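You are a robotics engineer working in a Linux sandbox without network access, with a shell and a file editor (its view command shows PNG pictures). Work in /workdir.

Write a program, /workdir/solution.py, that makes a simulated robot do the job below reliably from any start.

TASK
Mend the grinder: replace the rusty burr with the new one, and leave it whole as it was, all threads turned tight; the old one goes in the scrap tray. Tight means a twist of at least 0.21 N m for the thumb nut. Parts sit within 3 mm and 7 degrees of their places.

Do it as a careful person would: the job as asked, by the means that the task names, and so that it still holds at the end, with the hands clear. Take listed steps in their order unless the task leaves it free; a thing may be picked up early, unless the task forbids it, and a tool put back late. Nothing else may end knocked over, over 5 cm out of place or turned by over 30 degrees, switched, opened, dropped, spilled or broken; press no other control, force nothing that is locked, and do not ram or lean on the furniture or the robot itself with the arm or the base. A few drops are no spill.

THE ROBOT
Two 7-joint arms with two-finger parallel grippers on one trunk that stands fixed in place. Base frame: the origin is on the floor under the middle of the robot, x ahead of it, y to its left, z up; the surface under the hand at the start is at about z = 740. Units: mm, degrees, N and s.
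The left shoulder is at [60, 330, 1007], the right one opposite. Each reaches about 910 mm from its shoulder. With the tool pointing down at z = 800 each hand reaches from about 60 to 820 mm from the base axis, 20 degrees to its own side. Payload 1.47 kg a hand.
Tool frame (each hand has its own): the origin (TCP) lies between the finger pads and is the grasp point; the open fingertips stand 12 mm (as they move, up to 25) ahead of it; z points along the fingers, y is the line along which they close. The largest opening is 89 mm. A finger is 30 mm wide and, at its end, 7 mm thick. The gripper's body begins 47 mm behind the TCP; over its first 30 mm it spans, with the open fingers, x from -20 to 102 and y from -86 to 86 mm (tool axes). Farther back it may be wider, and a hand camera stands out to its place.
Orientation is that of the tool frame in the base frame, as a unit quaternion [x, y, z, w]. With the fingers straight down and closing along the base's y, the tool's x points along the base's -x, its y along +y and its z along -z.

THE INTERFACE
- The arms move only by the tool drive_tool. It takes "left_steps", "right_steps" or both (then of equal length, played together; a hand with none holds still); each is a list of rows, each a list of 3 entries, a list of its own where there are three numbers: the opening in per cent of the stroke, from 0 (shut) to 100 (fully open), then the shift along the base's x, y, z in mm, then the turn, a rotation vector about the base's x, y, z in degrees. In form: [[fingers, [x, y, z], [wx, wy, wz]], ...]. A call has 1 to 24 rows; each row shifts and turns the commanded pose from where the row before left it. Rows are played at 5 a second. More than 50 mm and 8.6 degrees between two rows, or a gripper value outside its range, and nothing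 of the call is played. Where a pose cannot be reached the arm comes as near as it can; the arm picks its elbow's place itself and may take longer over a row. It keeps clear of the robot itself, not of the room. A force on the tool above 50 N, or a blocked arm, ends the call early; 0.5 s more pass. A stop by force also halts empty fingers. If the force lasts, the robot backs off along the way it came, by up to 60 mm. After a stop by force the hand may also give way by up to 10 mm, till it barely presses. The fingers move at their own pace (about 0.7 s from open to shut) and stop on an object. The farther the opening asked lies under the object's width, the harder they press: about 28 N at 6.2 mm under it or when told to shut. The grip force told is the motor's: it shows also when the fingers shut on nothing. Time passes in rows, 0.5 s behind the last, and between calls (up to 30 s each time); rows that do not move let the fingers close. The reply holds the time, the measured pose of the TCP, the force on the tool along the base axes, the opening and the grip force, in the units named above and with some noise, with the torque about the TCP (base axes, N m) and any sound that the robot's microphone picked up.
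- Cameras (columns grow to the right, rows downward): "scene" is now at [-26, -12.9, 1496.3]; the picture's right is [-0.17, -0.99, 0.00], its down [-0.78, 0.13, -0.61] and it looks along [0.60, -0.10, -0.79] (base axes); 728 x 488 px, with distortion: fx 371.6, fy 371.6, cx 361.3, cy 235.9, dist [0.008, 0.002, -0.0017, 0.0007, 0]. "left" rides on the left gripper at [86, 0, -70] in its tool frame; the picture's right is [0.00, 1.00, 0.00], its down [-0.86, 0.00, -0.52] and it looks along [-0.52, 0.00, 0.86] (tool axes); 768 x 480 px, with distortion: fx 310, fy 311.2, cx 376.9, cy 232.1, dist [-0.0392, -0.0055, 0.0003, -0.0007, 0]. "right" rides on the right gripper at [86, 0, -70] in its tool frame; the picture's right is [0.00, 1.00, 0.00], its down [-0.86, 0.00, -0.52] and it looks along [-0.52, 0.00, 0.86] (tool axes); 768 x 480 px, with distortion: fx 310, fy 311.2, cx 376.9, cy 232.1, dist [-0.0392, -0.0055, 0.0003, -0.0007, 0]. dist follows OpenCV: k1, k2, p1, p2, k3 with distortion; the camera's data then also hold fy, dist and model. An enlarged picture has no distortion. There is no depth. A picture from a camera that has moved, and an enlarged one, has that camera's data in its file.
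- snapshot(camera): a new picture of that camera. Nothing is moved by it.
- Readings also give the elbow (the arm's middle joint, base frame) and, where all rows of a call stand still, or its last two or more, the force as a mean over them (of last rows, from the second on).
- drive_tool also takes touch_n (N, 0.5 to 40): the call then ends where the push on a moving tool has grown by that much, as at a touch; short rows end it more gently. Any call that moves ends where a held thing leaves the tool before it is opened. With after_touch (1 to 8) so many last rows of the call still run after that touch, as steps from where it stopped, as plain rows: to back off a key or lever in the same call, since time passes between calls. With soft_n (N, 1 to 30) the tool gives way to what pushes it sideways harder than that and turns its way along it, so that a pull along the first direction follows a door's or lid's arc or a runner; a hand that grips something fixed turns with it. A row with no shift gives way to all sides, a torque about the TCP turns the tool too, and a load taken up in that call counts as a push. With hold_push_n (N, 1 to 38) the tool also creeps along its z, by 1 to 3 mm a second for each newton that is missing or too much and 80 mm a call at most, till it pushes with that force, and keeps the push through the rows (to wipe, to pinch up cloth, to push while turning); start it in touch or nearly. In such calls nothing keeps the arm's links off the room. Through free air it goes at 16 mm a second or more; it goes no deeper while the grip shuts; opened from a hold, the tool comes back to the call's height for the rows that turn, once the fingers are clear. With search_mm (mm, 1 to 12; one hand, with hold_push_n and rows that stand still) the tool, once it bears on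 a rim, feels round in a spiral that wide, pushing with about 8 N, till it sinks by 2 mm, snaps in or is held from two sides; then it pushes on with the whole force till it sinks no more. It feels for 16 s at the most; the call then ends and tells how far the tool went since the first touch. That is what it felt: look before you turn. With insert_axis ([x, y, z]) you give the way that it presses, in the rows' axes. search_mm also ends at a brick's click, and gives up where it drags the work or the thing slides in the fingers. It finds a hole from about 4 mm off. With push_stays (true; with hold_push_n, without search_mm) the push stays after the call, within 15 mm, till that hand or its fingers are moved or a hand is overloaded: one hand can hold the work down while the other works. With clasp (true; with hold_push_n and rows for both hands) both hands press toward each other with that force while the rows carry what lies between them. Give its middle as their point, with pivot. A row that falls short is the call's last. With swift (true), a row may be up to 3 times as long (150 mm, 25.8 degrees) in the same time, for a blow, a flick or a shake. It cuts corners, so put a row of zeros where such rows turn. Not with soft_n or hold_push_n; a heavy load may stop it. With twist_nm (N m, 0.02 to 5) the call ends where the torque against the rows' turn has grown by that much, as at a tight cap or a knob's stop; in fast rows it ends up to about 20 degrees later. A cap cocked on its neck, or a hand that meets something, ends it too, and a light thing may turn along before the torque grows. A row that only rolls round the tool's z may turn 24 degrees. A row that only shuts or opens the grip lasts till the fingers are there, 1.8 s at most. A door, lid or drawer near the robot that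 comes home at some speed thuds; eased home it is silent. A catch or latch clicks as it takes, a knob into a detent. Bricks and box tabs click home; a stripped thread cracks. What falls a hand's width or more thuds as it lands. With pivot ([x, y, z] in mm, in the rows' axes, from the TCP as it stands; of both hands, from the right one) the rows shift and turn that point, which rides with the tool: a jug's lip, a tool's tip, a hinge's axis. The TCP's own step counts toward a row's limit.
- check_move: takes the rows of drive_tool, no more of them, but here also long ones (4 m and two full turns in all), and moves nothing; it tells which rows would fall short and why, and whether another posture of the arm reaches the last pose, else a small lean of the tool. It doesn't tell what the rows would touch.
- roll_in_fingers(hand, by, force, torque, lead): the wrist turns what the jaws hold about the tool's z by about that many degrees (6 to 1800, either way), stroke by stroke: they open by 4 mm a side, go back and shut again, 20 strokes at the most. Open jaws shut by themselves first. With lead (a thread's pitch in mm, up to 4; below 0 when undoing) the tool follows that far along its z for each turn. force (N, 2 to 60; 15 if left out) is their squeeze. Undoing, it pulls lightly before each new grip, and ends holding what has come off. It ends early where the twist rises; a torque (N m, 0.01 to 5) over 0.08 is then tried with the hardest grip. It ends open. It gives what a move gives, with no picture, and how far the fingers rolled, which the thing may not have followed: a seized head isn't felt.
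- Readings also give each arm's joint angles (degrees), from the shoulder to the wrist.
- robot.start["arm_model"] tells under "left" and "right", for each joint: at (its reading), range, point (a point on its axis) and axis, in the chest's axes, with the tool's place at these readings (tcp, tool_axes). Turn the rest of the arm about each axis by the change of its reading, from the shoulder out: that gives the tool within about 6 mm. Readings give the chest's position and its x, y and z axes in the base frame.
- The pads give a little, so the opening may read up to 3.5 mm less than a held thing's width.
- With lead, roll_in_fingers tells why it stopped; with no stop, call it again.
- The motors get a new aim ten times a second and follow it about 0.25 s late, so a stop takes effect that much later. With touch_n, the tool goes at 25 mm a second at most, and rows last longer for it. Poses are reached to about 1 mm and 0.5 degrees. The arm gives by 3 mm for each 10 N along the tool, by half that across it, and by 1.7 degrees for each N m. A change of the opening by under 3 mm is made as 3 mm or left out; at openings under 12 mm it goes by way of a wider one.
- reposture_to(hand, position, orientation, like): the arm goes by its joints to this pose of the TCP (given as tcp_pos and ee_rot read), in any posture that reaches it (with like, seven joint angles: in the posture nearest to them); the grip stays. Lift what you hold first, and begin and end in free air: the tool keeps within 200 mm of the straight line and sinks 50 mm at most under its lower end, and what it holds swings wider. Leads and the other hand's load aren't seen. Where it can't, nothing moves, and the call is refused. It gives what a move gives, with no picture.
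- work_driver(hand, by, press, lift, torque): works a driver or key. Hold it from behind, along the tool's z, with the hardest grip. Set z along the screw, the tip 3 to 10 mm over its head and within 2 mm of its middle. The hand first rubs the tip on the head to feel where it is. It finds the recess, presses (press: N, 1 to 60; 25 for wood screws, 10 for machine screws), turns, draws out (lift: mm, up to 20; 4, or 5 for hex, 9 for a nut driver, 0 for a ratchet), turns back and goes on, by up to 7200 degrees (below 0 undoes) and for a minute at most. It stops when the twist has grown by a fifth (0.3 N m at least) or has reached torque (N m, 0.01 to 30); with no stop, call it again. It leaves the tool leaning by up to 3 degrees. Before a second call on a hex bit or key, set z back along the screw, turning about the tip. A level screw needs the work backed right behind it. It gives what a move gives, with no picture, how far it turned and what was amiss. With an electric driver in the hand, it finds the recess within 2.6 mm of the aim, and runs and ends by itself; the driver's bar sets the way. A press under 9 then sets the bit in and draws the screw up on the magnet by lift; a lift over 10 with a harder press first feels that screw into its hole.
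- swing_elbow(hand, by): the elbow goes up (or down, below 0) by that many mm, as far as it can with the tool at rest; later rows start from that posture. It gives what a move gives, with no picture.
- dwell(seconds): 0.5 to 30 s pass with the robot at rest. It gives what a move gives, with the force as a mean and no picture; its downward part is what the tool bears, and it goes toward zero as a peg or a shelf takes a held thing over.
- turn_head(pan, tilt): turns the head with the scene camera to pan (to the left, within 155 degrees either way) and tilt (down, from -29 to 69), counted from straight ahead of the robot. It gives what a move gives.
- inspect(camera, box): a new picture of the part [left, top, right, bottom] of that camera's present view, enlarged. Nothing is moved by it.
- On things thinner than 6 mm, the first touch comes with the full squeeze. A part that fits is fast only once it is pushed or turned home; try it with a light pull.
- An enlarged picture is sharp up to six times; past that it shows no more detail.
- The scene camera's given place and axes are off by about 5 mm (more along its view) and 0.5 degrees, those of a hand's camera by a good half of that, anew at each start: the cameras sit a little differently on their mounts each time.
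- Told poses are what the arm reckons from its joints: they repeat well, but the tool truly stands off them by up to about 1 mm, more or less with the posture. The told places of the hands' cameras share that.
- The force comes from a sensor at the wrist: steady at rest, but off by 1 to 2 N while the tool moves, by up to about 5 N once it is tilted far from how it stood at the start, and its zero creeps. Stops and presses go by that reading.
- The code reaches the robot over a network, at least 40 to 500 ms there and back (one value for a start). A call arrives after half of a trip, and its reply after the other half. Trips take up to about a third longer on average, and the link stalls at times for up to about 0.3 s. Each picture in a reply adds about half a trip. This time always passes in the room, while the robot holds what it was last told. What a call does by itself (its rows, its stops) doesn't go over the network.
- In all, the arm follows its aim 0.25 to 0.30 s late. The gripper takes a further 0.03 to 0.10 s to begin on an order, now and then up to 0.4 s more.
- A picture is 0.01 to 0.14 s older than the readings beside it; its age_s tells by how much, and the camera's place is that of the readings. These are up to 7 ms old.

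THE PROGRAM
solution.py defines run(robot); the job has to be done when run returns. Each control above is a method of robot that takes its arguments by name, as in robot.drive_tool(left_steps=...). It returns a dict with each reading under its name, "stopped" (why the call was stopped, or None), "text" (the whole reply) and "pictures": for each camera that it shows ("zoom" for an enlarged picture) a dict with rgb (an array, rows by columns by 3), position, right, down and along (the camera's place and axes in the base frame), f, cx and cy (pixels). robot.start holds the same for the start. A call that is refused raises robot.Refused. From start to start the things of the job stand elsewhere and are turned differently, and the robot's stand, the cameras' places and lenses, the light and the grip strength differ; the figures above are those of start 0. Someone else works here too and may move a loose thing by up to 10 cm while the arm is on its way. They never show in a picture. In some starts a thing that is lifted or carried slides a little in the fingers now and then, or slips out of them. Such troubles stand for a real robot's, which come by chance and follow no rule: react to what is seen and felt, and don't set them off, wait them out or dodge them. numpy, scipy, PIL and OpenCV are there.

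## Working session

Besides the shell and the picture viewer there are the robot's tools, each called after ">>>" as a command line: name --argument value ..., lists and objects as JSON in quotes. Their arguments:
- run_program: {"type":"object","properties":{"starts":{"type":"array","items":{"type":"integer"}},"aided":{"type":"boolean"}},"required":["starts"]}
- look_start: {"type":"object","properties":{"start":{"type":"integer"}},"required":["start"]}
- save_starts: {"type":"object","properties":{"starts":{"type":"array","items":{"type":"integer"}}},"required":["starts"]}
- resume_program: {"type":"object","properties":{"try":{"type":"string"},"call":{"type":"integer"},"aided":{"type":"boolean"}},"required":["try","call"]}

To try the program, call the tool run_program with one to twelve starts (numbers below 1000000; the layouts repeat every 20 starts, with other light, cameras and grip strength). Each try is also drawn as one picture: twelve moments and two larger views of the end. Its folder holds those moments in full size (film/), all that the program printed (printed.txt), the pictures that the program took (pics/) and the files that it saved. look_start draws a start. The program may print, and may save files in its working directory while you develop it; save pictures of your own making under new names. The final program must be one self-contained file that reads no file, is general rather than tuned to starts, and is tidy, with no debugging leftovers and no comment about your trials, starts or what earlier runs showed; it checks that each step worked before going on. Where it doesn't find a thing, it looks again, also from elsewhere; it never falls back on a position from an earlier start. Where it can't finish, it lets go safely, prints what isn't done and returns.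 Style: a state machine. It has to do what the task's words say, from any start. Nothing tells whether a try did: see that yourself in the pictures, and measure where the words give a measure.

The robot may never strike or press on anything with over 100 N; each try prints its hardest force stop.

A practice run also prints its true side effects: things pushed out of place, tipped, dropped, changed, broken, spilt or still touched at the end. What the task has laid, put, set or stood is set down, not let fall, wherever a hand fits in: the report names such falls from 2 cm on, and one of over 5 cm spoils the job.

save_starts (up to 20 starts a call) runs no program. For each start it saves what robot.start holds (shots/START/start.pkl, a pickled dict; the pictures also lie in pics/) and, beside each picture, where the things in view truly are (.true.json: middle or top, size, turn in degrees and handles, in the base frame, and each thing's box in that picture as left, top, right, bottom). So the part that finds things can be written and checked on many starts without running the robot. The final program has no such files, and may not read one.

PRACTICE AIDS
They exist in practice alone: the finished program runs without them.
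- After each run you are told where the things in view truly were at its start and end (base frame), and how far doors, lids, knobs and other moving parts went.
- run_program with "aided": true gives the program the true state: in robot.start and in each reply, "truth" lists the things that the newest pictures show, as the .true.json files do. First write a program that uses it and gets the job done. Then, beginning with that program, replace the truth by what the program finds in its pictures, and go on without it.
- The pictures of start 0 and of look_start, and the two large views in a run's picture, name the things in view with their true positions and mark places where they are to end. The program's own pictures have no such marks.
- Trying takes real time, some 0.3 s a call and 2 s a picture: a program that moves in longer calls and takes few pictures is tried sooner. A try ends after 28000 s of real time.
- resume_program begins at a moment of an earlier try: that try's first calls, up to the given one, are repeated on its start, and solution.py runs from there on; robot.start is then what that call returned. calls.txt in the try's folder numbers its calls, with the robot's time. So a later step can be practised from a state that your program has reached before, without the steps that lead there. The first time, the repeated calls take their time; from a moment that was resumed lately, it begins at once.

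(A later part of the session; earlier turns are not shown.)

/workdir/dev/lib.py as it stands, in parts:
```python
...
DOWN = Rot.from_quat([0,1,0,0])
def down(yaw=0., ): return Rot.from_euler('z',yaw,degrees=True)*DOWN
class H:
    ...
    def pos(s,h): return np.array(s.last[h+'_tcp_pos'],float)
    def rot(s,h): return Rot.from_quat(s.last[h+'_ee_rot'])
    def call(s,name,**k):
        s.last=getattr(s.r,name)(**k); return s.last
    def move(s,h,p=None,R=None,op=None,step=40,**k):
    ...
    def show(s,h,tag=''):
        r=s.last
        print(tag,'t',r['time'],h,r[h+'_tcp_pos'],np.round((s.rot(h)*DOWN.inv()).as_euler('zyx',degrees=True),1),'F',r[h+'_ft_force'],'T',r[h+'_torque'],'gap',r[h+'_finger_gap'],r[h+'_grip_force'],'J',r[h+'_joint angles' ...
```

View /workdir/runs/003_start0/pics/003_zoom.png

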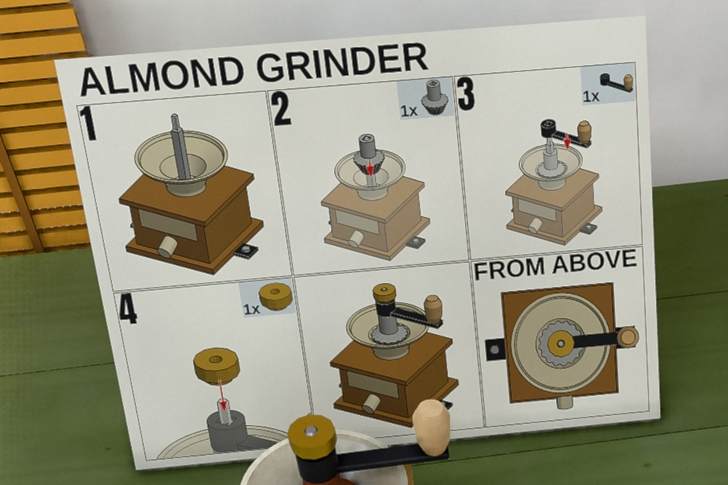

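View /workdir/runs/003_start0/pics/004_zoom.png

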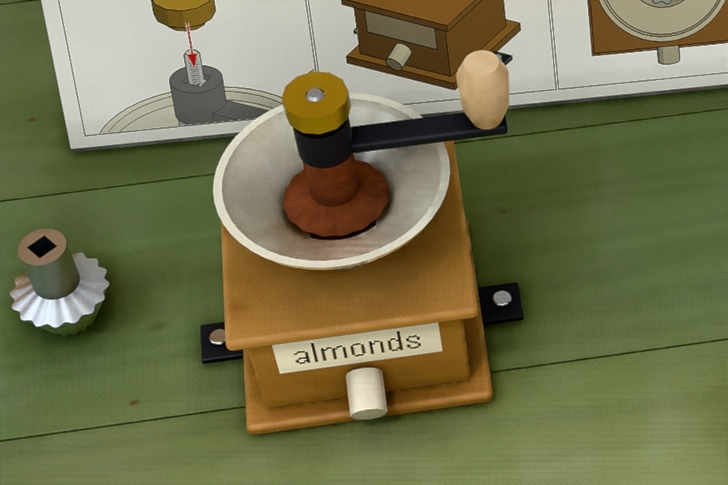

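View /workdir/runs/003_start0/pics/011_zoom.png

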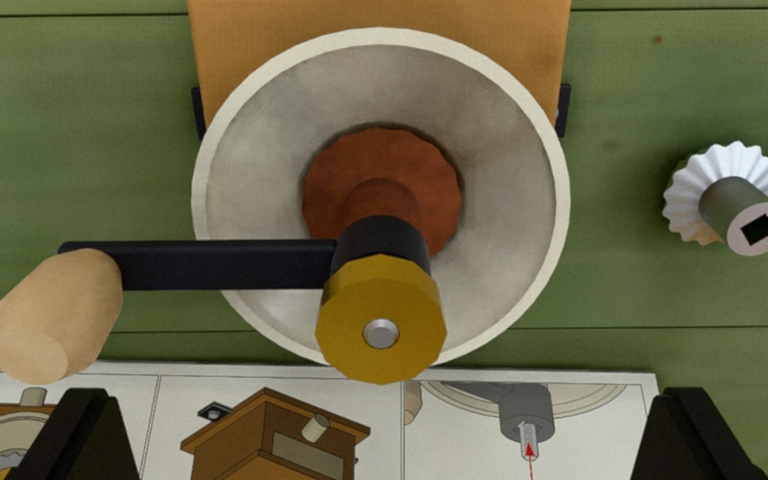

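View /workdir/runs/003_start0/pics/016_left.png

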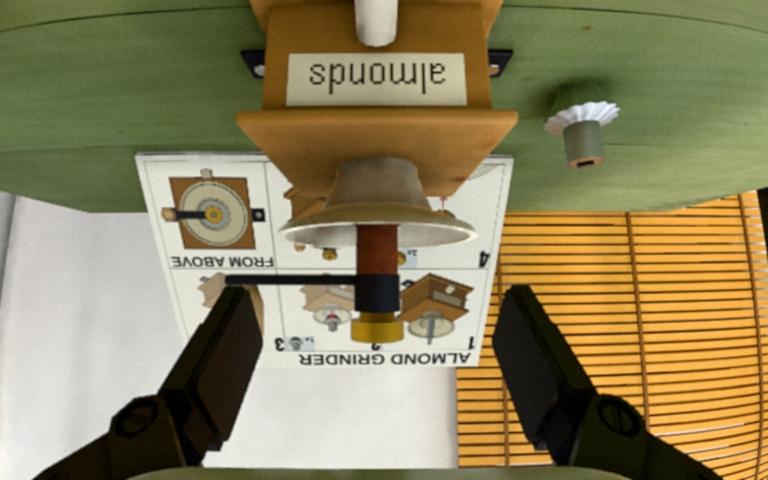

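View /workdir/runs/003_start0/pics/022_zoom.png

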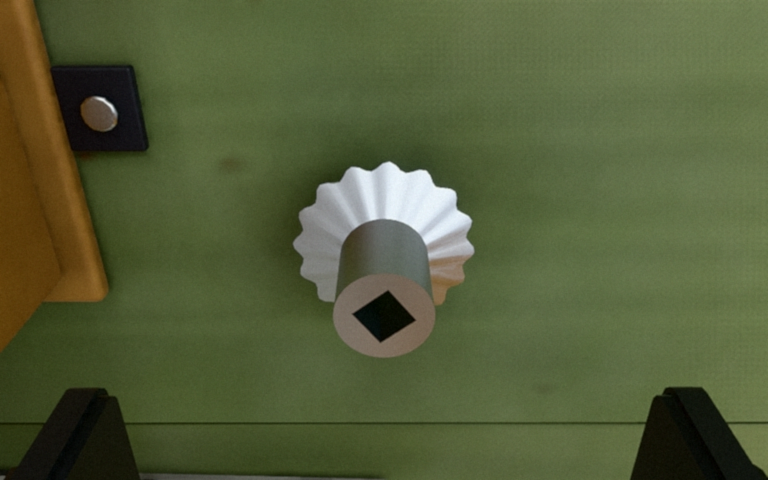

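View /workdir/runs/003_start0/film.png

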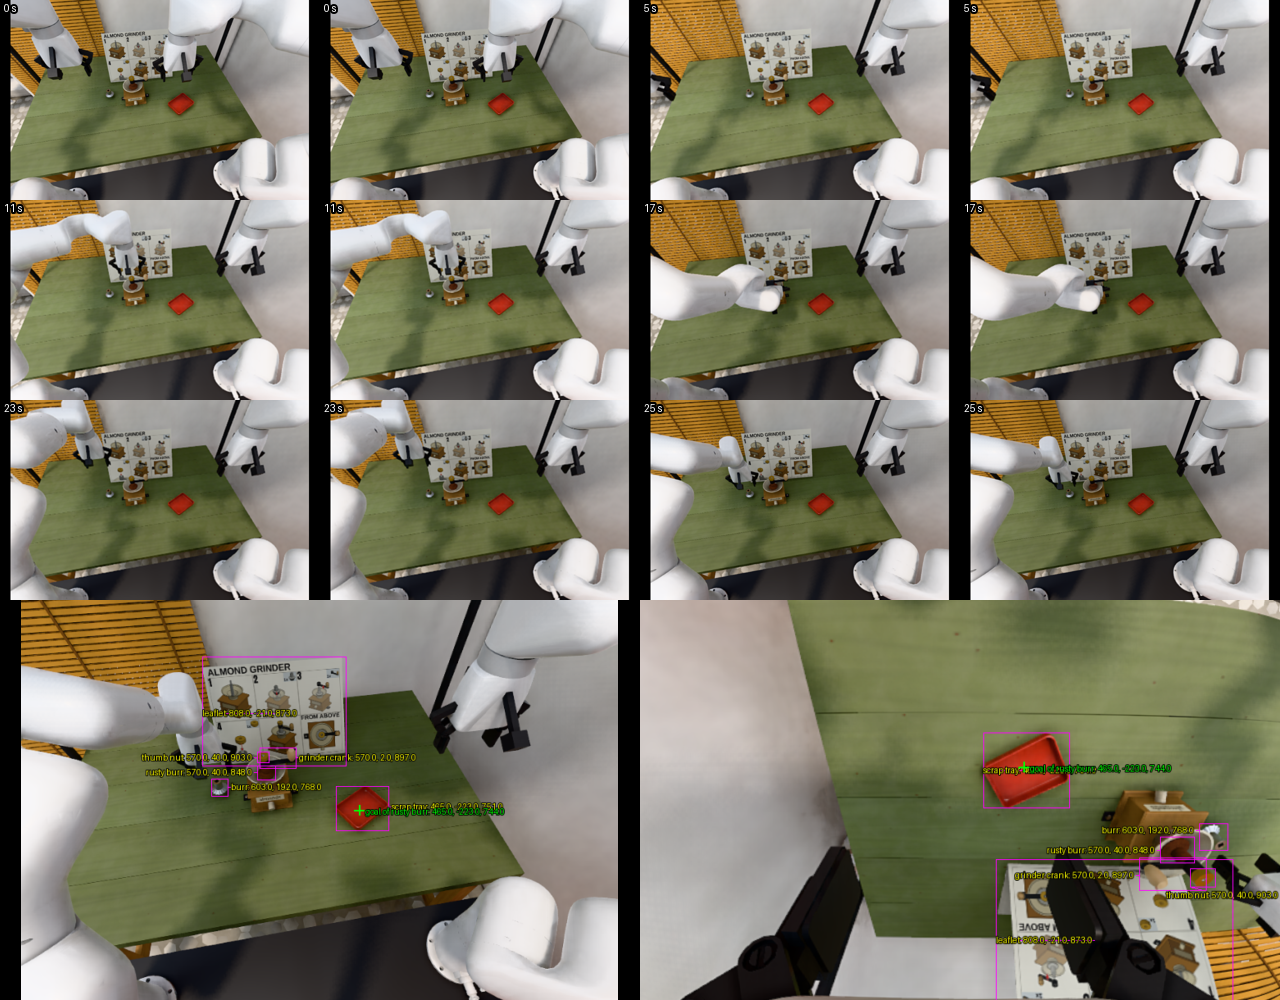

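```bash
cd /workdir; cat dev/lib.py > solution.py; cat >> solution.py <<'EOF'
def tr(r,names=('thumb nut','grinder crank','rusty burr','burr')):
    for t in r.get('truth',[]):
        if t['name'] in names: print('    ',t['name'],t['centre'],t['yaw'],t['tilt'],t['size'])
def run(robot):
    h=H(robot)
    h.move('right',[350,-350,1100])
    h.move('left',[400,250,800],DOWN)
    for op in (100,60,34,27,0):
        h.move('left',[400,250,780],DOWN,op=op)
        h.move('left')
        h.show('left',f'op{op}')
        h.move('left',[400,250,745],step=2,touch_n=3)
        h.show('left','  touch')
        h.move('left',[400,250,780])
    h.move('left',[400,250,1000],DOWN,op=55)
    h.move('left',[570,40,1000],DOWN)
    h.move('left',[570,40,960],DOWN)
    h.move('left',[570,40,921],DOWN,step=10)
    h.show('left')
    tr(robot.snapshot(camera='left'))
    for i in range(4):
        r=h.call('roll_in_fingers',hand='left',by=-360,force=30,torque=1.0,lead=-1.25)
        print(r['text'])
        tr(robot.snapshot(camera='left'))
EOF
```

```text
(no output)
```

>>> run_program --starts '[0]' --aided true

```text
start 0: the program ran to its end; ended at 183 s after 35 calls; force stops 0; side effects: none; picture: runs/004_start0/film.png
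truly, at the start (base frame, mm): burr middle [603.0, 192.0, 768.0], turned -52.0 degrees; grinder crank middle [570.0, 2.0, 897.0], turned -90.0 degrees; thumb nut middle [570.0, 40.0, 903.0], turned -90.0 degrees; rusty burr middle [570.0, 40.0, 848.0], turned -90.0 degrees; scrap top [465.0, -223.0, 744.0], turned -60.0 degrees; scrap tray middle [465.0, -223.0, 751.0], turned -60.0 degrees
truly, at the end (base frame, mm): burr middle [603.0, 192.0, 768.0], turned -52.0 degrees; grinder crank middle [570.0, 2.0, 896.0], turned -90.0 degrees; thumb nut middle [570.0, 40.0, 908.0], turned -90.0 degrees; rusty burr middle [570.0, 40.0, 848.0], turned -90.0 degrees; scrap top [465.0, -223.0, 744.0], turned -60.0 degrees; leaflet middle [808.0, -21.0, 873.0], turned -92.0 degrees; scrap tray middle [465.0, -223.0, 751.0], turned -60.0 degrees
0.0, 1.0]]
head pan, tilt: [-9.6, 52.2]
fingers rolled: -360.0
strokes: 4
     burr [603.0, 192.0, 768.0] -52.0 0 [51.0, 51.0, 56.0]
     grinder crank [570.0, 2.0, 896.0] -90.0 3 [101.0, 26.0, 42.0]
     thumb nut [570.0, 40.0, 906.0] -90.0 0 [30.0, 30.0, 15.0]
     rusty burr [570.0, 40.0, 848.0] -90.0 0 [51.0, 51.0, 56.0]
time: 145.1
left_tcp_pos: [570.8, 39.8, 926.8]
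left_ee_rot: [1.0, 0.001, 0.003, -0.003]
left_ft_force: [-0.8, -0.3, 0.1]
left_mean force: [-0.64, -0.2, 0.11]
left_torque: [0.04, -0.12, 0.0]
left_finger_gap: 44.9
left_grip_force: 0.0
left_joint angles: [159.2, -50.4, -104.7, 88.1, -49.6, 80.1, 58.4]
left_elbow: [296.9, 366.0, 1183.9]
right_tcp_pos: [349.4, -349.5, 1099.3]
right_ee_rot: [-0.001, 1.0, 0.0, 0.0]
right_ft_force: [0.1, -0.3, 0.1]
right_mean force: [0.15, -0.36, 0.11]
right_torque: [0.05, 0.03, 0.0]
right_finger_gap: 88.8
right_grip_force: 0.0
right_joint angles: [47.5, -45.8, -31.2, 125.7, -21.9, 95.3, -157.5]
right_elbow: [-40.9, -479.8, 1243.2]
chest position: [0.3, -0.0, 1007.1]
chest axes: [[1.0, 0.0, 0.0], [0.0, 1.0, 0.0], [0.0, 0.0, 1.0]]
head pan, tilt: [-9.6, 52.2]
fingers rolled: -360.0
strokes: 4
     burr [603.0, 192.0, 768.0] -52.0 0 [51.0, 51.0, 56.0]
     grinder crank [570.0, 2.0, 896.0] -90.0 3 [101.0, 26.0, 42.0]
     thumb nut [570.0, 40.0, 907.0] -90.0 0 [30.0, 30.0, 15.0]
     rusty burr [570.0, 40.0, 848.0] -90.0 0 [51.0, 51.0, 56.0]
time: 182.5
left_tcp_pos: [570.0, 39.7, 928.3]
left_ee_rot: [1.0, 0.003, 0.002, -0.006]
left_ft_force: [-0.6, -0.3, -0.1]
left_mean force: [-0.59, -0.34, -0.08]
left_torque: [0.05, -0.1, -0.01]
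left_finger_gap: 44.9
left_grip_force: 0.0
left_joint angles: [159.4, -50.7, -104.3, 87.6, -50.0, 81.1, 58.7]
left_elbow: [297.9, 365.1, 1182.9]
right_tcp_pos: [349.4, -349.5, 1099.3]
right_ee_rot: [-0.001, 1.0, 0.0, 0.0]
right_ft_force: [-0.2, -0.3, -0.3]
right_mean force: [-0.05, -0.37, -0.23]
right_torque: [0.05, -0.02, 0.0]
right_finger_gap: 88.8
right_grip_force: 0.1
right_joint angles: [47.5, -45.8, -31.2, 125.7, -21.9, 95.3, -157.5]
right_elbow: [-40.9, -479.8, 1243.2]
chest position: [0.3, -0.0, 1007.1]
chest axes: [[1.0, 0.0, 0.0], [0.0, 1.0, 0.0], [0.0, 0.0, 1.0]]
head pan, tilt: [-9.6, 52.2]
fingers rolled: -360.0
strokes: 4
     burr [603.0, 192.0, 768.0] -52.0 0 [51.0, 51.0, 56.0]
     grinder crank [570.0, 2.0, 896.0] -90.0 3 [101.0, 26.0, 42.0]
     thumb nut [570.0, 40.0, 908.0] -90.0 0 [30.0, 30.0, 15.0]
     rusty burr [570.0, 40.0, 848.0] -90.0 0 [51.0, 51.0, 56.0]
```

```bash
cd /workdir; grep -v -E '^(right_|chest|head|left_elbow)' runs/004_start0/printed.txt | cut -c1-260 | head -70; cat runs/004_start0/calls.txt | tail -12; ls runs/004_start0/pics
```

```text
op100 t 6.9 left [400.3, 249.9, 779.7] [-0.3 -0.1 -0. ] F [-0.6, 0.1, 0.6] T [0.0, -0.09, 0.0] gap 88.8 0.1 J [101.6, -26.6, -94.5, 150.5, -47.5, 37.2, -132.7] stop None
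STOP stopped in row 16 (left hand): the force on the tool changed by as much as was asked; the commanded pose now lies on the row's line, as far along as the tool got
  touch t 11.0 left [400.6, 250.3, 752.6] [-0.3 -0.1 -0. ] F [-0.6, 0.3, 1.0] T [0.04, -0.1, -0.01] gap 88.8 0.3 J [112.4, -27.2, -107.2, 149.9, -53.1, 33.1, -129.0] stop stopped in row 16 (left hand): the force on the tool changed by as much as was asked; the
op60 t 14.7 left [400.0, 249.9, 780.6] [ 0.2 -0.1  0. ] F [-0.6, -0.1, -0.1] T [0.01, -0.09, 0.0] gap 52.9 0.1 J [101.3, -26.3, -94.0, 150.6, -47.0, 37.1, -132.5] stop None
STOP stopped in row 11 (left hand): the force on the tool changed by as much as was asked; the commanded pose now lies on the row's line, as far along as the tool got
  touch t 17.6 left [400.3, 249.2, 762.6] [ 0.2 -0.1  0. ] F [-0.6, 0.2, 0.4] T [-0.02, -0.11, 0.0] gap 52.9 0.0 J [108.7, -26.2, -102.6, 150.3, -50.2, 34.1, -130.4] stop stopped in row 11 (left hand): the force on the tool changed by as much as was asked; the
op34 t 21.3 left [400.6, 249.7, 780.1] [ 0.2 -0.1  0. ] F [-0.2, -0.2, 0.2] T [0.03, -0.03, 0.0] gap 29.9 0.1 J [101.7, -26.2, -94.5, 150.5, -47.0, 37.0, -132.6] stop None
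STOP stopped in row 10 (left hand): the force on the tool changed by as much as was asked; the commanded pose now lies on the row's line, as far along as the tool got
  touch t 24.0 left [400.9, 250.1, 765.1] [ 0.2 -0.1  0. ] F [-0.3, 0.3, 0.6] T [0.0, -0.06, -0.01] gap 29.9 0.3 J [107.7, -26.1, -101.5, 150.3, -49.6, 34.5, -130.9] stop stopped in row 10 (left hand): the force on the tool changed by as much as was asked; the
op27 t 27.6 left [400.5, 249.6, 779.9] [ 0.2 -0.1  0. ] F [-0.9, -0.1, -0.4] T [0.01, -0.14, 0.0] gap 23.9 0.0 J [101.7, -26.1, -94.5, 150.6, -47.0, 36.9, -132.6] stop None
STOP stopped in row 9 (left hand): the force on the tool changed by as much as was asked; the commanded pose now lies on the row's line, as far along as the tool got
  touch t 30.3 left [400.9, 249.7, 765.7] [0.1 0.3 0.1] F [-0.7, 0.1, 0.0] T [-0.01, -0.1, 0.0] gap 23.9 0.1 J [108.0, -26.4, -101.5, 149.9, -49.0, 35.3, -131.3] stop stopped in row 9 (left hand): the force on the tool changed by as much as was asked; the comm
op0 t 33.7 left [400.2, 250.4, 780.0] [ 0.1 -0.1  0. ] F [-0.6, -0.1, -0.2] T [0.01, -0.09, 0.0] gap 0.0 22.9 J [101.5, -26.2, -94.4, 150.6, -47.0, 36.9, -132.7] stop None
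STOP stopped in row 10 (left hand): the force on the tool changed by as much as was asked; the commanded pose now lies on the row's line, as far along as the tool got
  touch t 36.5 left [400.4, 250.6, 764.8] [ 0.1 -0.1  0. ] F [-0.8, 0.2, 0.4] T [0.01, -0.12, 0.0] gap 0.0 22.7 J [107.7, -26.0, -101.6, 150.4, -49.7, 34.3, -131.0] stop stopped in row 10 (left hand): the force on the tool changed by as much as was asked; the 
 t 44.9 left [570.3, 40.3, 921.5] [-0.2 -0.3 -0. ] F [-0.3, -0.5, 0.0] T [0.07, -0.04, 0.01] gap 49.2 0.0 J [164.7, -39.4, -119.5, 90.4, -35.9, 71.3, -128.8] stop None
     burr [603.0, 192.0, 768.0] -52.0 0 [51.0, 51.0, 56.0]
     grinder crank [570.0, 2.0, 897.0] -90.0 0 [101.0, 26.0, 42.0]
     thumb nut [570.0, 40.0, 903.0] -90.0 0 [30.0, 30.0, 15.0]
     rusty burr [570.0, 40.0, 848.0] -90.0 0 [51.0, 51.0, 56.0]
time: 70.5
left_tcp_pos: [571.1, 40.2, 923.4]
left_ee_rot: [1.0, -0.002, 0.002, 0.0]
left_ft_force: [-0.5, 0.1, -0.1]
left_mean force: [-0.46, 0.09, -0.1]
left_torque: [-0.02, -0.08, 0.0]
left_finger_gap: 44.9
left_grip_force: 0.2
left_joint angles: [161.7, -44.0, -112.9, 89.3, -41.7, 74.7, 54.1]
fingers rolled: -360.0
strokes: 3
     burr [603.0, 192.0, 768.0] -52.0 0 [51.0, 51.0, 56.0]
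     grinder crank [570.0, 2.0, 896.0] -90.0 3 [101.0, 26.0, 42.0]
     thumb nut [570.0, 40.0, 905.0] -90.0 0 [30.0, 30.0, 15.0]
     rusty burr [570.0, 40.0, 848.0] -90.0 0 [51.0, 51.0, 56.0]
time: 107.5
left_tcp_pos: [571.1, 40.1, 925.6]
left_ee_rot: [1.0, 0.003, 0.003, -0.001]
left_ft_force: [-0.5, -0.2, -0.3]
left_mean force: [-0.61, -0.21, -0.41]
left_torque: [0.02, -0.08, 0.0]
left_finger_gap: 44.9
left_grip_force: 0.1
left_joint angles: [159.4, -49.1, -106.3, 88.4, -48.0, 78.8, 57.7]
fingers rolled: -360.0
strokes: 4
     burr [603.0, 192.0, 768.0] -52.0 0 [51.0, 51.0, 56.0]
     grinder crank [570.0, 2.0, 896.0] -90.0 3 [101.0, 26.0, 42.0]
     thumb nut [570.0, 40.0, 906.0] -90.0 0 [30.0, 30.0, 15.0]
     rusty burr [570.0, 40.0, 848.0] -90.0 0 [51.0, 51.0, 56.0]
time: 145.1
left_tcp_pos: [570.8, 39.8, 926.8]
left_ee_rot: [1.0, 0.001, 0.003, -0.003]
left_ft_force: [-0.8, -0.3, 0.1]
left_mean force: [-0.64, -0.2, 0.11]
left_torque: [0.04, -0.12, 0.0]
left_finger_gap: 44.9
left_grip_force: 0.0
left_joint angles: [159.2, -50.4, -104.7, 88.1, -49.6, 80.1, 58.4]
fingers rolled: -360.0
strokes: 4
     burr [603.0, 192.0, 768.0] -52.0 0 [51.0, 51.0, 56.0]
     grinder crank [570.0, 2.0, 896.0] -90.0 3 [101.0, 26.0, 42.0]
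     thumb nut [570.0, 40.0, 907.0] -90.0 0 [30.0, 30.0, 15.0]
     rusty burr [570.0, 40.0, 848.0] -90.0 0 [51.0, 51.0, 56.0]
time: 182.5
left_tcp_pos: [570.0, 39.7, 928.3]
left_ee_rot: [1.0, 0.003, 0.002, -0.006]
left_ft_force: [-0.6, -0.3, -0.1]
left_mean force: [-0.59, -0.34, -0.08]
24 42.1 s drive_tool
25 43.3 s drive_tool
26 44.9 s drive_tool
27 45.2 s snapshot
28 70.5 s roll_in_fingers
29 70.8 s snapshot
30 107.5 s roll_in_fingers
31 107.8 s snapshot
32 145.1 s roll_in_fingers
33 145.5 s snapshot
34 182.5 s roll_in_fingers
35 182.8 s snapshot
000_left.json
000_left.png
000_right.json
000_right.png
000_scene.json
000_scene.png
034_left.json
034_left.png
037_left.json
037_left.png
040_left.json
040_left.png
043_left.json
043_left.png
046_left.json
046_left.png
```

```bash
cd /workdir; cat >> dev/lib.py <<'EOF'
def tr(r,names=('thumb nut','grinder crank','rusty burr','burr')):
    for t in r.get('truth',[]):
        if t['name'] in names: print('    ',t['name'],t['centre'],t['yaw'],t['tilt'],t['size'])
def extra(r):
    print('   ',{k:v for k,v in r.items() if not k.startswith(('left_','right_','chest','head','text','pictures','truth'))})
    print('   ',[l for l in r['text'].split('\n') if not l.startswith(('left_','right_','chest','head','time'))])
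EOF
cat dev/lib.py > solution.py; cat >> solution.py <<'EOF'
def run(robot):
    h=H(robot)
    for i in range(4):
        r=h.call('roll_in_fingers',hand='left',by=-720,force=30,torque=1.0,lead=-1.25)
        h.show('left'); extra(r)
        tr(robot.snapshot(camera='left'))
        if r['left_grip_force']>3: break
EOF
```

```text
(no output)
```

>>> resume_program --try "004_start0" --call 35 --aided true

```text
start 0: the program ran to its end; ended at 346 s after 6 calls; force stops 0; side effects: am nut is still touched; picture: runs/005_start0/film.png
truly, at the start (base frame, mm): burr middle [603.0, 192.0, 768.0], turned -52.0 degrees; grinder crank middle [570.0, 2.0, 897.0], turned -90.0 degrees; thumb nut middle [570.0, 40.0, 903.0], turned -90.0 degrees; rusty burr middle [570.0, 40.0, 848.0], turned -90.0 degrees; scrap top [465.0, -223.0, 744.0], turned -60.0 degrees; scrap tray middle [465.0, -223.0, 751.0], turned -60.0 degrees
truly, at the end (base frame, mm): burr middle [603.0, 192.0, 768.0], turned -52.0 degrees; grinder crank middle [570.0, 2.0, 896.0], turned -90.0 degrees; thumb nut middle [570.0, 40.0, 916.0], turned 66.0 degrees; rusty burr middle [570.0, 40.0, 848.0], turned -90.0 degrees; scrap top [465.0, -223.0, 744.0], turned -60.0 degrees; leaflet middle [808.0, -21.0, 873.0], turned -92.0 degrees; scrap tray middle [465.0, -223.0, 751.0], turned -60.0 degrees
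 t 248.7 left [570.3, 39.7, 931.3] [-179.7    0.3    1.4] F [-0.8, -0.3, -0.4] T [0.05, -0.12, -0.01] gap 44.9 0.1 J [160.4, -51.1, -104.2, 86.1, -50.1, 82.9, 58.6] stop None
    {'stopped': None, 'time': 248.7, 'fingers rolled': -720.0, 'strokes': 6}
    ['fingers rolled: -720.0', 'strokes: 6']
     burr [603.0, 192.0, 768.0] -52.0 0 [51.0, 51.0, 56.0]
     grinder crank [570.0, 2.0, 896.0] -90.0 3 [101.0, 26.0, 42.0]
     thumb nut [570.0, 40.0, 911.0] -90.0 0 [30.0, 30.0, 15.0]
     rusty burr [570.0, 40.0, 848.0] -90.0 0 [51.0, 51.0, 56.0]
 t 312.5 left [570.4, 40.0, 932.5] [177.6   1.    1.4] F [-0.5, -0.8, -0.6] T [0.12, -0.08, -0.01] gap 45.3 0.1 J [160.8, -51.5, -104.3, 85.1, -49.8, 83.8, 55.5] stop None
    {'stopped': None, 'time': 312.5, 'fingers rolled': -357.0, 'strokes': 7}
    ['fingers rolled: -357.0', 'strokes: 7']
     burr [603.0, 192.0, 768.0] -52.0 0 [51.0, 51.0, 56.0]
     grinder crank [570.0, 2.0, 896.0] -90.0 3 [101.0, 26.0, 42.0]
     thumb nut [570.0, 40.0, 911.0] 164.0 0 [30.0, 30.0, 15.0]
     rusty burr [570.0, 40.0, 848.0] -90.0 0 [51.0, 51.0, 56.0]
 t 345.4 left [571.6, 39.3, 939.4] [-72.4   1.2   1.3] F [-0.3, -0.4, -0.8] T [0.06, -0.05, -0.01] gap 29.2 28.2 J [167.3, -39.8, -120.2, 85.3, -34.8, 76.9, 158.1] stop it has come off its thread and is still held
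    {'stopped': 'it has come off its thread and is still held', 'time': 345.4, 'fingers rolled': -290.0, 'strokes': 5}
    ['fingers rolled: -290.0', 'strokes: 5', 'stopped: it has come off its thread and is still held']
     burr [603.0, 192.0, 768.0] -52.0 0 [51.0, 51.0, 56.0]
     grinder crank [570.0, 2.0, 896.0] -90.0 3 [101.0, 26.0, 42.0]
     thumb nut [570.0, 40.0, 916.0] 66.0 4 [30.0, 30.0, 15.0]
     rusty burr [570.0, 40.0, 848.0] -90.0 0 [51.0, 51.0, 56.0]
```

```bash
cd /workdir; ls runs/005_start0/pics; cat runs/005_start0/calls.txt | tail -8; python3 -c "
import cv2,numpy as np,glob
fs=sorted(glob.glob('runs/005_start0/pics/*_left.png'))[-3:]
ims=[cv2.imread(f) for f in ['runs/004_start0/pics/034_left.png']+fs]
cv2.imwrite('/tmp/a.png',np.vstack([np.hstack(ims[:2]),np.hstack(ims[2:])]))
"
```

```text
047_left.json
047_left.png
050_left.json
050_left.png
053_left.json
053_left.png
056_left.json
056_left.png
34 182.5 s roll_in_fingers
35 182.8 s snapshot
36 248.7 s roll_in_fingers
37 248.9 s snapshot
38 312.5 s roll_in_fingers
39 312.8 s snapshot
40 345.4 s roll_in_fingers
41 345.8 s snapshot
```

View /tmp/a.png

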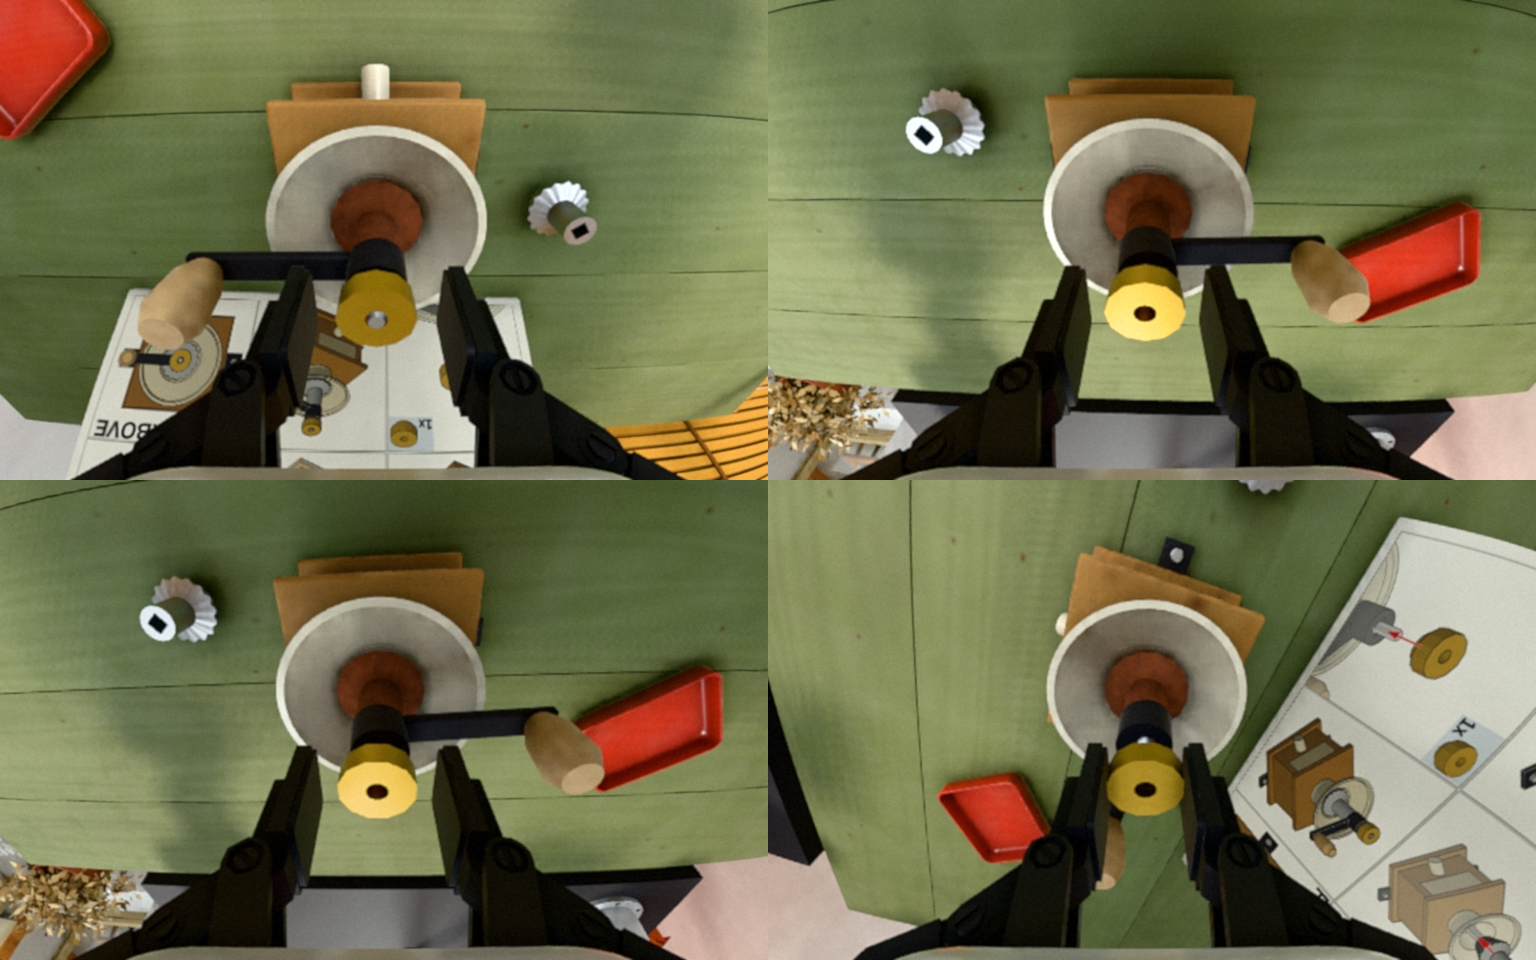

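```bash
cd /workdir; cat >> dev/lib.py <<'EOF'
def project(pic,P):
    d=np.array(P,float)-pic['position']; x=d@pic['right']; y=d@pic['down']; z=d@pic['along']
    return np.array([pic['cx']+pic['f']*x/z, pic['cy']+pic.get('fy',pic['f'])*y/z])
def campose(h,hand):
    R=h.rot(hand); p=h.pos(hand)
    return dict(position=p+R.apply([86,0,-70]),right=R.apply([0,1,0]),down=R.apply([-.857,0,-.515]),along=R.apply([-.515,0,.857]),f=310,cx=377,cy=232)
def zoom(h,hand,P,half=60):
    u,v=project(campose(h,hand),P)
    r=h.call('inspect',camera=hand,box=[int(u-half*1.6),int(v-half),int(u+half*1.6),int(v+half)])
    return r
def yaw_to(h,hand,dyaw,dz=0,op=None,**k):
    if op is not None: h.open[hand]=op
    n=int(np.ceil(abs(dyaw)/23))
    return h.call('drive_tool',**{hand+'_steps':[[h.open[hand],[0,0,dz/n],[0,0,dyaw/n]]]*n},**k)
def side(yaw,pitch): return Rot.from_euler('z',yaw,degrees=True)*Rot.from_euler('y',-pitch,degrees=True)*DOWN
EOF
cat dev/lib.py > solution.py; cat >> solution.py <<'EOF'
def run(robot):
    h=H(robot); h.open['left']=0
    h.move('left',h.pos('left')+[0,0,40],step=10)
    yaw_to(h,'left',-287); h.show('left')
    h.move('left',[570,40,980],DOWN)
    tr(zoom(h,'left',[570,40,930],70))
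    h.move('left',[430,200,980],DOWN)
    h.move('left',[430,200,830],DOWN)
    # side view with right
    h.move('right',[400,-150,1000],DOWN)
    h.move('right',[440,40,880],side(90,55)); h.show('right')
    tr(zoom(h,'right',[430,200,815],45))
    h.move('right',[400,-150,1000],DOWN)
    h.move('left',[430,200,785],DOWN)
    h.move('left',[430,200,755],step=2,touch_n=2); h.show('left')
    h.move('left',op=55); h.move('left')
    h.move('left',[430,200,820]); tr(zoom(h,'left',[430,200,750]))
    h.move('left',[430,200,980]);
    h.move('left',[570,40,980]);
    h.move('left',[570,40,945]);
    tr(zoom(h,'left',[570,40,895]))
    h.move('left',[570,40,980],down(90));h.show('left')
    h.move('left',[570,40,905],step=10);
    tr(h.call('snapshot',camera='left'))
    h.move('left',op=0); h.show('left')
    tr(h.call('snapshot',camera='left'))
    for i in range(8):
        h.move('left',h.pos('left')+[0,0,5],step=2.5); h.show('left')
    tr(h.call('snapshot',camera='left'))
    h.move('left',h.pos('left')+[0,0,30]); 
    tr(h.call('snapshot',camera='left'))
EOF
```

```text
(no output)
```

>>> resume_program --try "005_start0" --call 41 --aided true

```text
start 0: the program crashed; ended at 353 s after 4 calls; force stops 0; side effects: am nut is still touched; picture: runs/006_start0/film.png
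truly, at the start (base frame, mm): burr middle [603.0, 192.0, 768.0], turned -52.0 degrees; grinder crank middle [570.0, 2.0, 897.0], turned -90.0 degrees; thumb nut middle [570.0, 40.0, 903.0], turned -90.0 degrees; rusty burr middle [570.0, 40.0, 848.0], turned -90.0 degrees; scrap top [465.0, -223.0, 744.0], turned -60.0 degrees; scrap tray middle [465.0, -223.0, 751.0], turned -60.0 degrees
truly, at the end (base frame, mm): burr middle [603.0, 192.0, 768.0], turned -52.0 degrees; grinder crank middle [570.0, 2.0, 896.0], turned -90.0 degrees; thumb nut middle [569.0, 40.0, 958.0], turned 138.0 degrees; rusty burr middle [570.0, 40.0, 848.0], turned -90.0 degrees; scrap top [465.0, -223.0, 744.0], turned -60.0 degrees; leaflet middle [808.0, -21.0, 873.0], turned -92.0 degrees; scrap tray middle [465.0, -223.0, 751.0], turned -60.0 degrees
 t 351.1 left [572.1, 38.7, 979.4] [ 1.3  1.5 -0.6] F [-0.2, -0.5, -1.1] T [0.07, -0.04, -0.01] gap 29.2 27.8 J [160.5, -66.0, -83.1, 78.3, -65.8, 101.1, -116.0] stop None
     burr [603.0, 192.0, 768.0] -52.0 0 [51.0, 51.0, 56.0]
     grinder crank [570.0, 2.0, 896.0] -90.0 3 [101.0, 26.0, 42.0]
     thumb nut [569.0, 40.0, 958.0] 138.0 2 [30.0, 30.0, 15.0]
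     rusty burr [570.0, 40.0, 848.0] -90.0 0 [51.0, 51.0, 56.0]
Traceback (most recent call last):
  File "solution.py", line 52, in run
    h.move('left',[430,200,980],DOWN)
    ~~~~~~^^^^^^^^^^^^^^^^^^^^^^^^^^^
  File "solution.py", line 14, in move
    d=np.zeros(3) if p is None else np.array(p,float)-s.pos(h)
                                                      ~~~~~^^^
  File "solution.py", line 8, in pos
    def pos(s,h): return np.array(s.last[h+'_tcp_pos'],float)
                                  ~~~~~~^^^^^^^^^^^^^^
KeyError: 'left_tcp_pos'
```

```bash
cd /workdir; sed -i 's/s.last=getattr(s.r,name)(\*\*k); return s.last/r=getattr(s.r,name)(**k); s.last={**s.last,**r}; return r/' dev/lib.py solution.py; grep -n "getattr" solution.py
```

```text
11:        r=getattr(s.r,name)(**k); s.last={**s.last,**r}; return r
```

>>> resume_program --try "005_start0" --call 41 --aided true

```text
start 0: the program ran to its end; ended at 399 s after 36 calls; force stops 0; side effects: am crank is still touched; picture: runs/007_start0/film.png
truly, at the start (base frame, mm): burr middle [603.0, 192.0, 768.0], turned -52.0 degrees; grinder crank middle [570.0, 2.0, 897.0], turned -90.0 degrees; thumb nut middle [570.0, 40.0, 903.0], turned -90.0 degrees; rusty burr middle [570.0, 40.0, 848.0], turned -90.0 degrees; scrap top [465.0, -223.0, 744.0], turned -60.0 degrees; scrap tray middle [465.0, -223.0, 751.0], turned -60.0 degrees
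truly, at the end (base frame, mm): burr middle [603.0, 192.0, 768.0], turned -52.0 degrees; grinder crank middle [570.0, 2.0, 964.0], turned -90.0 degrees; thumb nut middle [430.0, 200.0, 747.0], turned 138.0 degrees; rusty burr middle [570.0, 40.0, 848.0], turned -90.0 degrees; scrap top [465.0, -223.0, 744.0], turned -60.0 degrees; scrap tray middle [465.0, -223.0, 751.0], turned -60.0 degrees; leaflet middle [808.0, -21.0, 873.0], turned -92.0 degrees
0 0 [51.0, 51.0, 56.0]
     grinder crank [570.0, 2.0, 896.0] -90.0 3 [101.0, 26.0, 42.0]
     thumb nut [430.0, 200.0, 747.0] 138.0 0 [30.0, 30.0, 15.0]
     rusty burr [570.0, 40.0, 848.0] -90.0 0 [51.0, 51.0, 56.0]
 t 386.8 left [570.3, 39.6, 904.7] [90.   0.1  0.2] F [0.1, -1.1, -0.1] T [0.17, -0.08, -0.01] gap 26.0 27.8 J [157.0, -62.0, -95.4, 88.7, -61.9, 86.0, -26.6] stop None
     burr [603.0, 192.0, 768.0] -52.0 0 [51.0, 51.0, 56.0]
     grinder crank [570.0, 2.0, 896.0] -90.0 3 [101.0, 26.0, 42.0]
     thumb nut [430.0, 200.0, 747.0] 138.0 0 [30.0, 30.0, 15.0]
     rusty burr [570.0, 40.0, 848.0] -90.0 0 [51.0, 51.0, 56.0]
 t 388.5 left [570.4, 39.6, 909.6] [90.   0.1  0.2] F [-0.3, -0.6, -1.7] T [0.13, -0.07, 0.0] gap 26.0 27.9 J [157.1, -61.7, -95.2, 88.2, -61.5, 86.5, -26.8] stop None
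 t 389.8 left [570.2, 39.6, 914.1] [90.   0.1  0.2] F [-0.3, -1.0, -1.6] T [0.16, -0.05, -0.01] gap 26.0 27.8 J [157.2, -61.4, -94.9, 87.9, -61.2, 87.0, -27.0] stop None
 t 391.1 left [570.2, 39.8, 919.0] [90.   0.1  0.2] F [-0.5, -0.7, -1.4] T [0.13, -0.08, -0.01] gap 26.0 27.8 J [157.3, -61.0, -94.6, 87.4, -60.8, 87.4, -27.1] stop None
 t 392.3 left [570.4, 39.9, 924.6] [90.1  0.1  0.2] F [-0.5, -0.7, -1.1] T [0.16, -0.07, 0.0] gap 26.0 27.7 J [157.4, -60.7, -94.4, 87.0, -60.5, 87.9, -27.3] stop None
 t 393.5 left [569.9, 39.9, 929.9] [90.   0.1  0.2] F [-0.6, -0.4, -1.7] T [0.12, -0.09, -0.01] gap 26.0 27.8 J [157.5, -60.3, -94.1, 86.6, -60.1, 88.4, -27.5] stop None
 t 394.8 left [570.1, 40.3, 934.6] [90.   0.1  0.2] F [-0.7, -0.6, -1.6] T [0.13, -0.11, 0.0] gap 26.0 27.8 J [157.5, -59.9, -93.8, 86.1, -59.8, 88.9, -27.7] stop None
 t 396.0 left [570.1, 40.1, 939.5] [90.1  0.1  0.2] F [-0.7, 0.1, -1.2] T [0.04, -0.11, 0.0] gap 26.0 27.7 J [157.7, -59.6, -93.6, 85.6, -59.5, 89.4, -27.9] stop None
 t 397.3 left [570.3, 39.8, 945.0] [90.1  0.1  0.2] F [-0.5, -0.7, -1.2] T [0.16, -0.08, -0.01] gap 26.0 27.6 J [157.9, -59.2, -93.4, 85.0, -59.1, 89.9, -28.1] stop None
     burr [603.0, 192.0, 768.0] -52.0 0 [51.0, 51.0, 56.0]
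     grinder crank [570.0, 1.0, 934.0] -89.0 6 [101.0, 26.0, 42.0]
     thumb nut [430.0, 200.0, 747.0] 138.0 0 [30.0, 30.0, 15.0]
     rusty burr [570.0, 40.0, 848.0] -90.0 0 [51.0, 51.0, 56.0]
     burr [603.0, 192.0, 768.0] -52.0 0 [51.0, 51.0, 56.0]
     grinder crank [570.0, 2.0, 964.0] -90.0 6 [101.0, 26.0, 42.0]
     thumb nut [430.0, 200.0, 747.0] 138.0 0 [30.0, 30.0, 15.0]
     rusty burr [570.0, 40.0, 848.0] -90.0 0 [51.0, 51.0, 56.0]
```

```bash
cd /workdir; grep -E '^ t|STOP' runs/007_start0/printed.txt | head -6| cut -c1-200; ls runs/007_start0/pics/*.png; cat > dev/mont.py <<'EOF'
import cv2,numpy as np,sys
def mont(fs,out,cols=2,w=768,hh=480):
    ims=[]
    for f in fs:
        im=cv2.imread(f) if isinstance(f,str) else f
        s=min(w/im.shape[1],hh/im.shape[0]); im=cv2.resize(im,None,fx=s,fy=s,interpolation=cv2.INTER_AREA) if s!=1 else im
        c=np.zeros((hh,w,3),np.uint8); c[:im.shape[0],:im.shape[1]]=im[:hh,:w]
        if isinstance(f,str): cv2.putText(c,f.split('/')[-1][:-4] if len(f.split('/'))<3 else f.split('/')[-3]+' '+f.split('/')[-1][:-4],(4,14),0,0.45,(0,255,255),1)
        ims.append(c)
    while len(ims)%cols: ims.append(np.zeros((hh,w,3),np.uint8))
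    cv2.imwrite(out,np.vstack([np.hstack(ims[i:i+cols]) for i in range(0,len(ims),cols)]))
if __name__=='__main__':
    fs=sys.argv[1:]
    if len(fs)<=6: mont(fs,'/tmp/a.png')
    elif len(fs)<=12: mont(fs,'/tmp/a.png',3,512,320)
    else: mont(fs,'/tmp/a.png',4,384,240)
EOF
python3 dev/mont.py $(ls runs/007_start0/pics/*.png | tail -8 | sed -n '1,6p')
```

```text
 t 351.0 left [571.4, 38.3, 979.2] [ 1.   1.7 -0.6] F [-0.5, -0.9, -1.3] T [0.12, -0.07, 0.0] gap 29.2 28.4 J [160.7, -66.0, -83.1, 78.1, -65.8, 101.3, -116.2] stop None
 t 361.8 right [434.4, 9.6, 898.3] [76.7 -5.8 47.7] F [2.0, 1.1, 0.9] T [-0.21, 0.23, 0.22] gap 88.8 0.0 J [123.2, -88.3, -90.5, 137.0, -86.9, 40.4, -175.0] stop None
STOP stopped in row 10 (left hand): the force on the tool changed by as much as was asked; the commanded pose now lies on the row's line, as far along as the tool got
 t 369.6 left [430.4, 200.1, 769.8] [-0.2  0.  -0.2] F [-1.0, -0.4, -0.2] T [0.06, -0.11, 0.0] gap 29.2 27.8 J [114.2, -84.0, -90.0, 138.0, -86.0, 85.3, -108.3] stop stopped in row 10 (left hand): the
 t 382.4 left [570.4, 39.6, 980.3] [90.2  0.1  0.2] F [-0.5, -0.4, -0.4] T [0.06, -0.08, -0.01] gap 48.3 0.1 J [159.3, -56.5, -92.6, 80.7, -56.5, 93.2, -29.6] stop None
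 t 386.8 left [570.3, 39.6, 904.7] [90.   0.1  0.2] F [0.1, -1.1, -0.1] T [0.17, -0.08, -0.01] gap 26.0 27.8 J [157.0, -62.0, -95.4, 88.7, -61.9, 86.0, -26.6] stop None
runs/007_start0/pics/059_left.png
runs/007_start0/pics/063_zoom.png
runs/007_start0/pics/068_zoom.png
runs/007_start0/pics/076_zoom.png
runs/007_start0/pics/080_zoom.png
runs/007_start0/pics/084_left.png
runs/007_start0/pics/086_left.png
runs/007_start0/pics/095_left.png
runs/007_start0/pics/097_left.png
```

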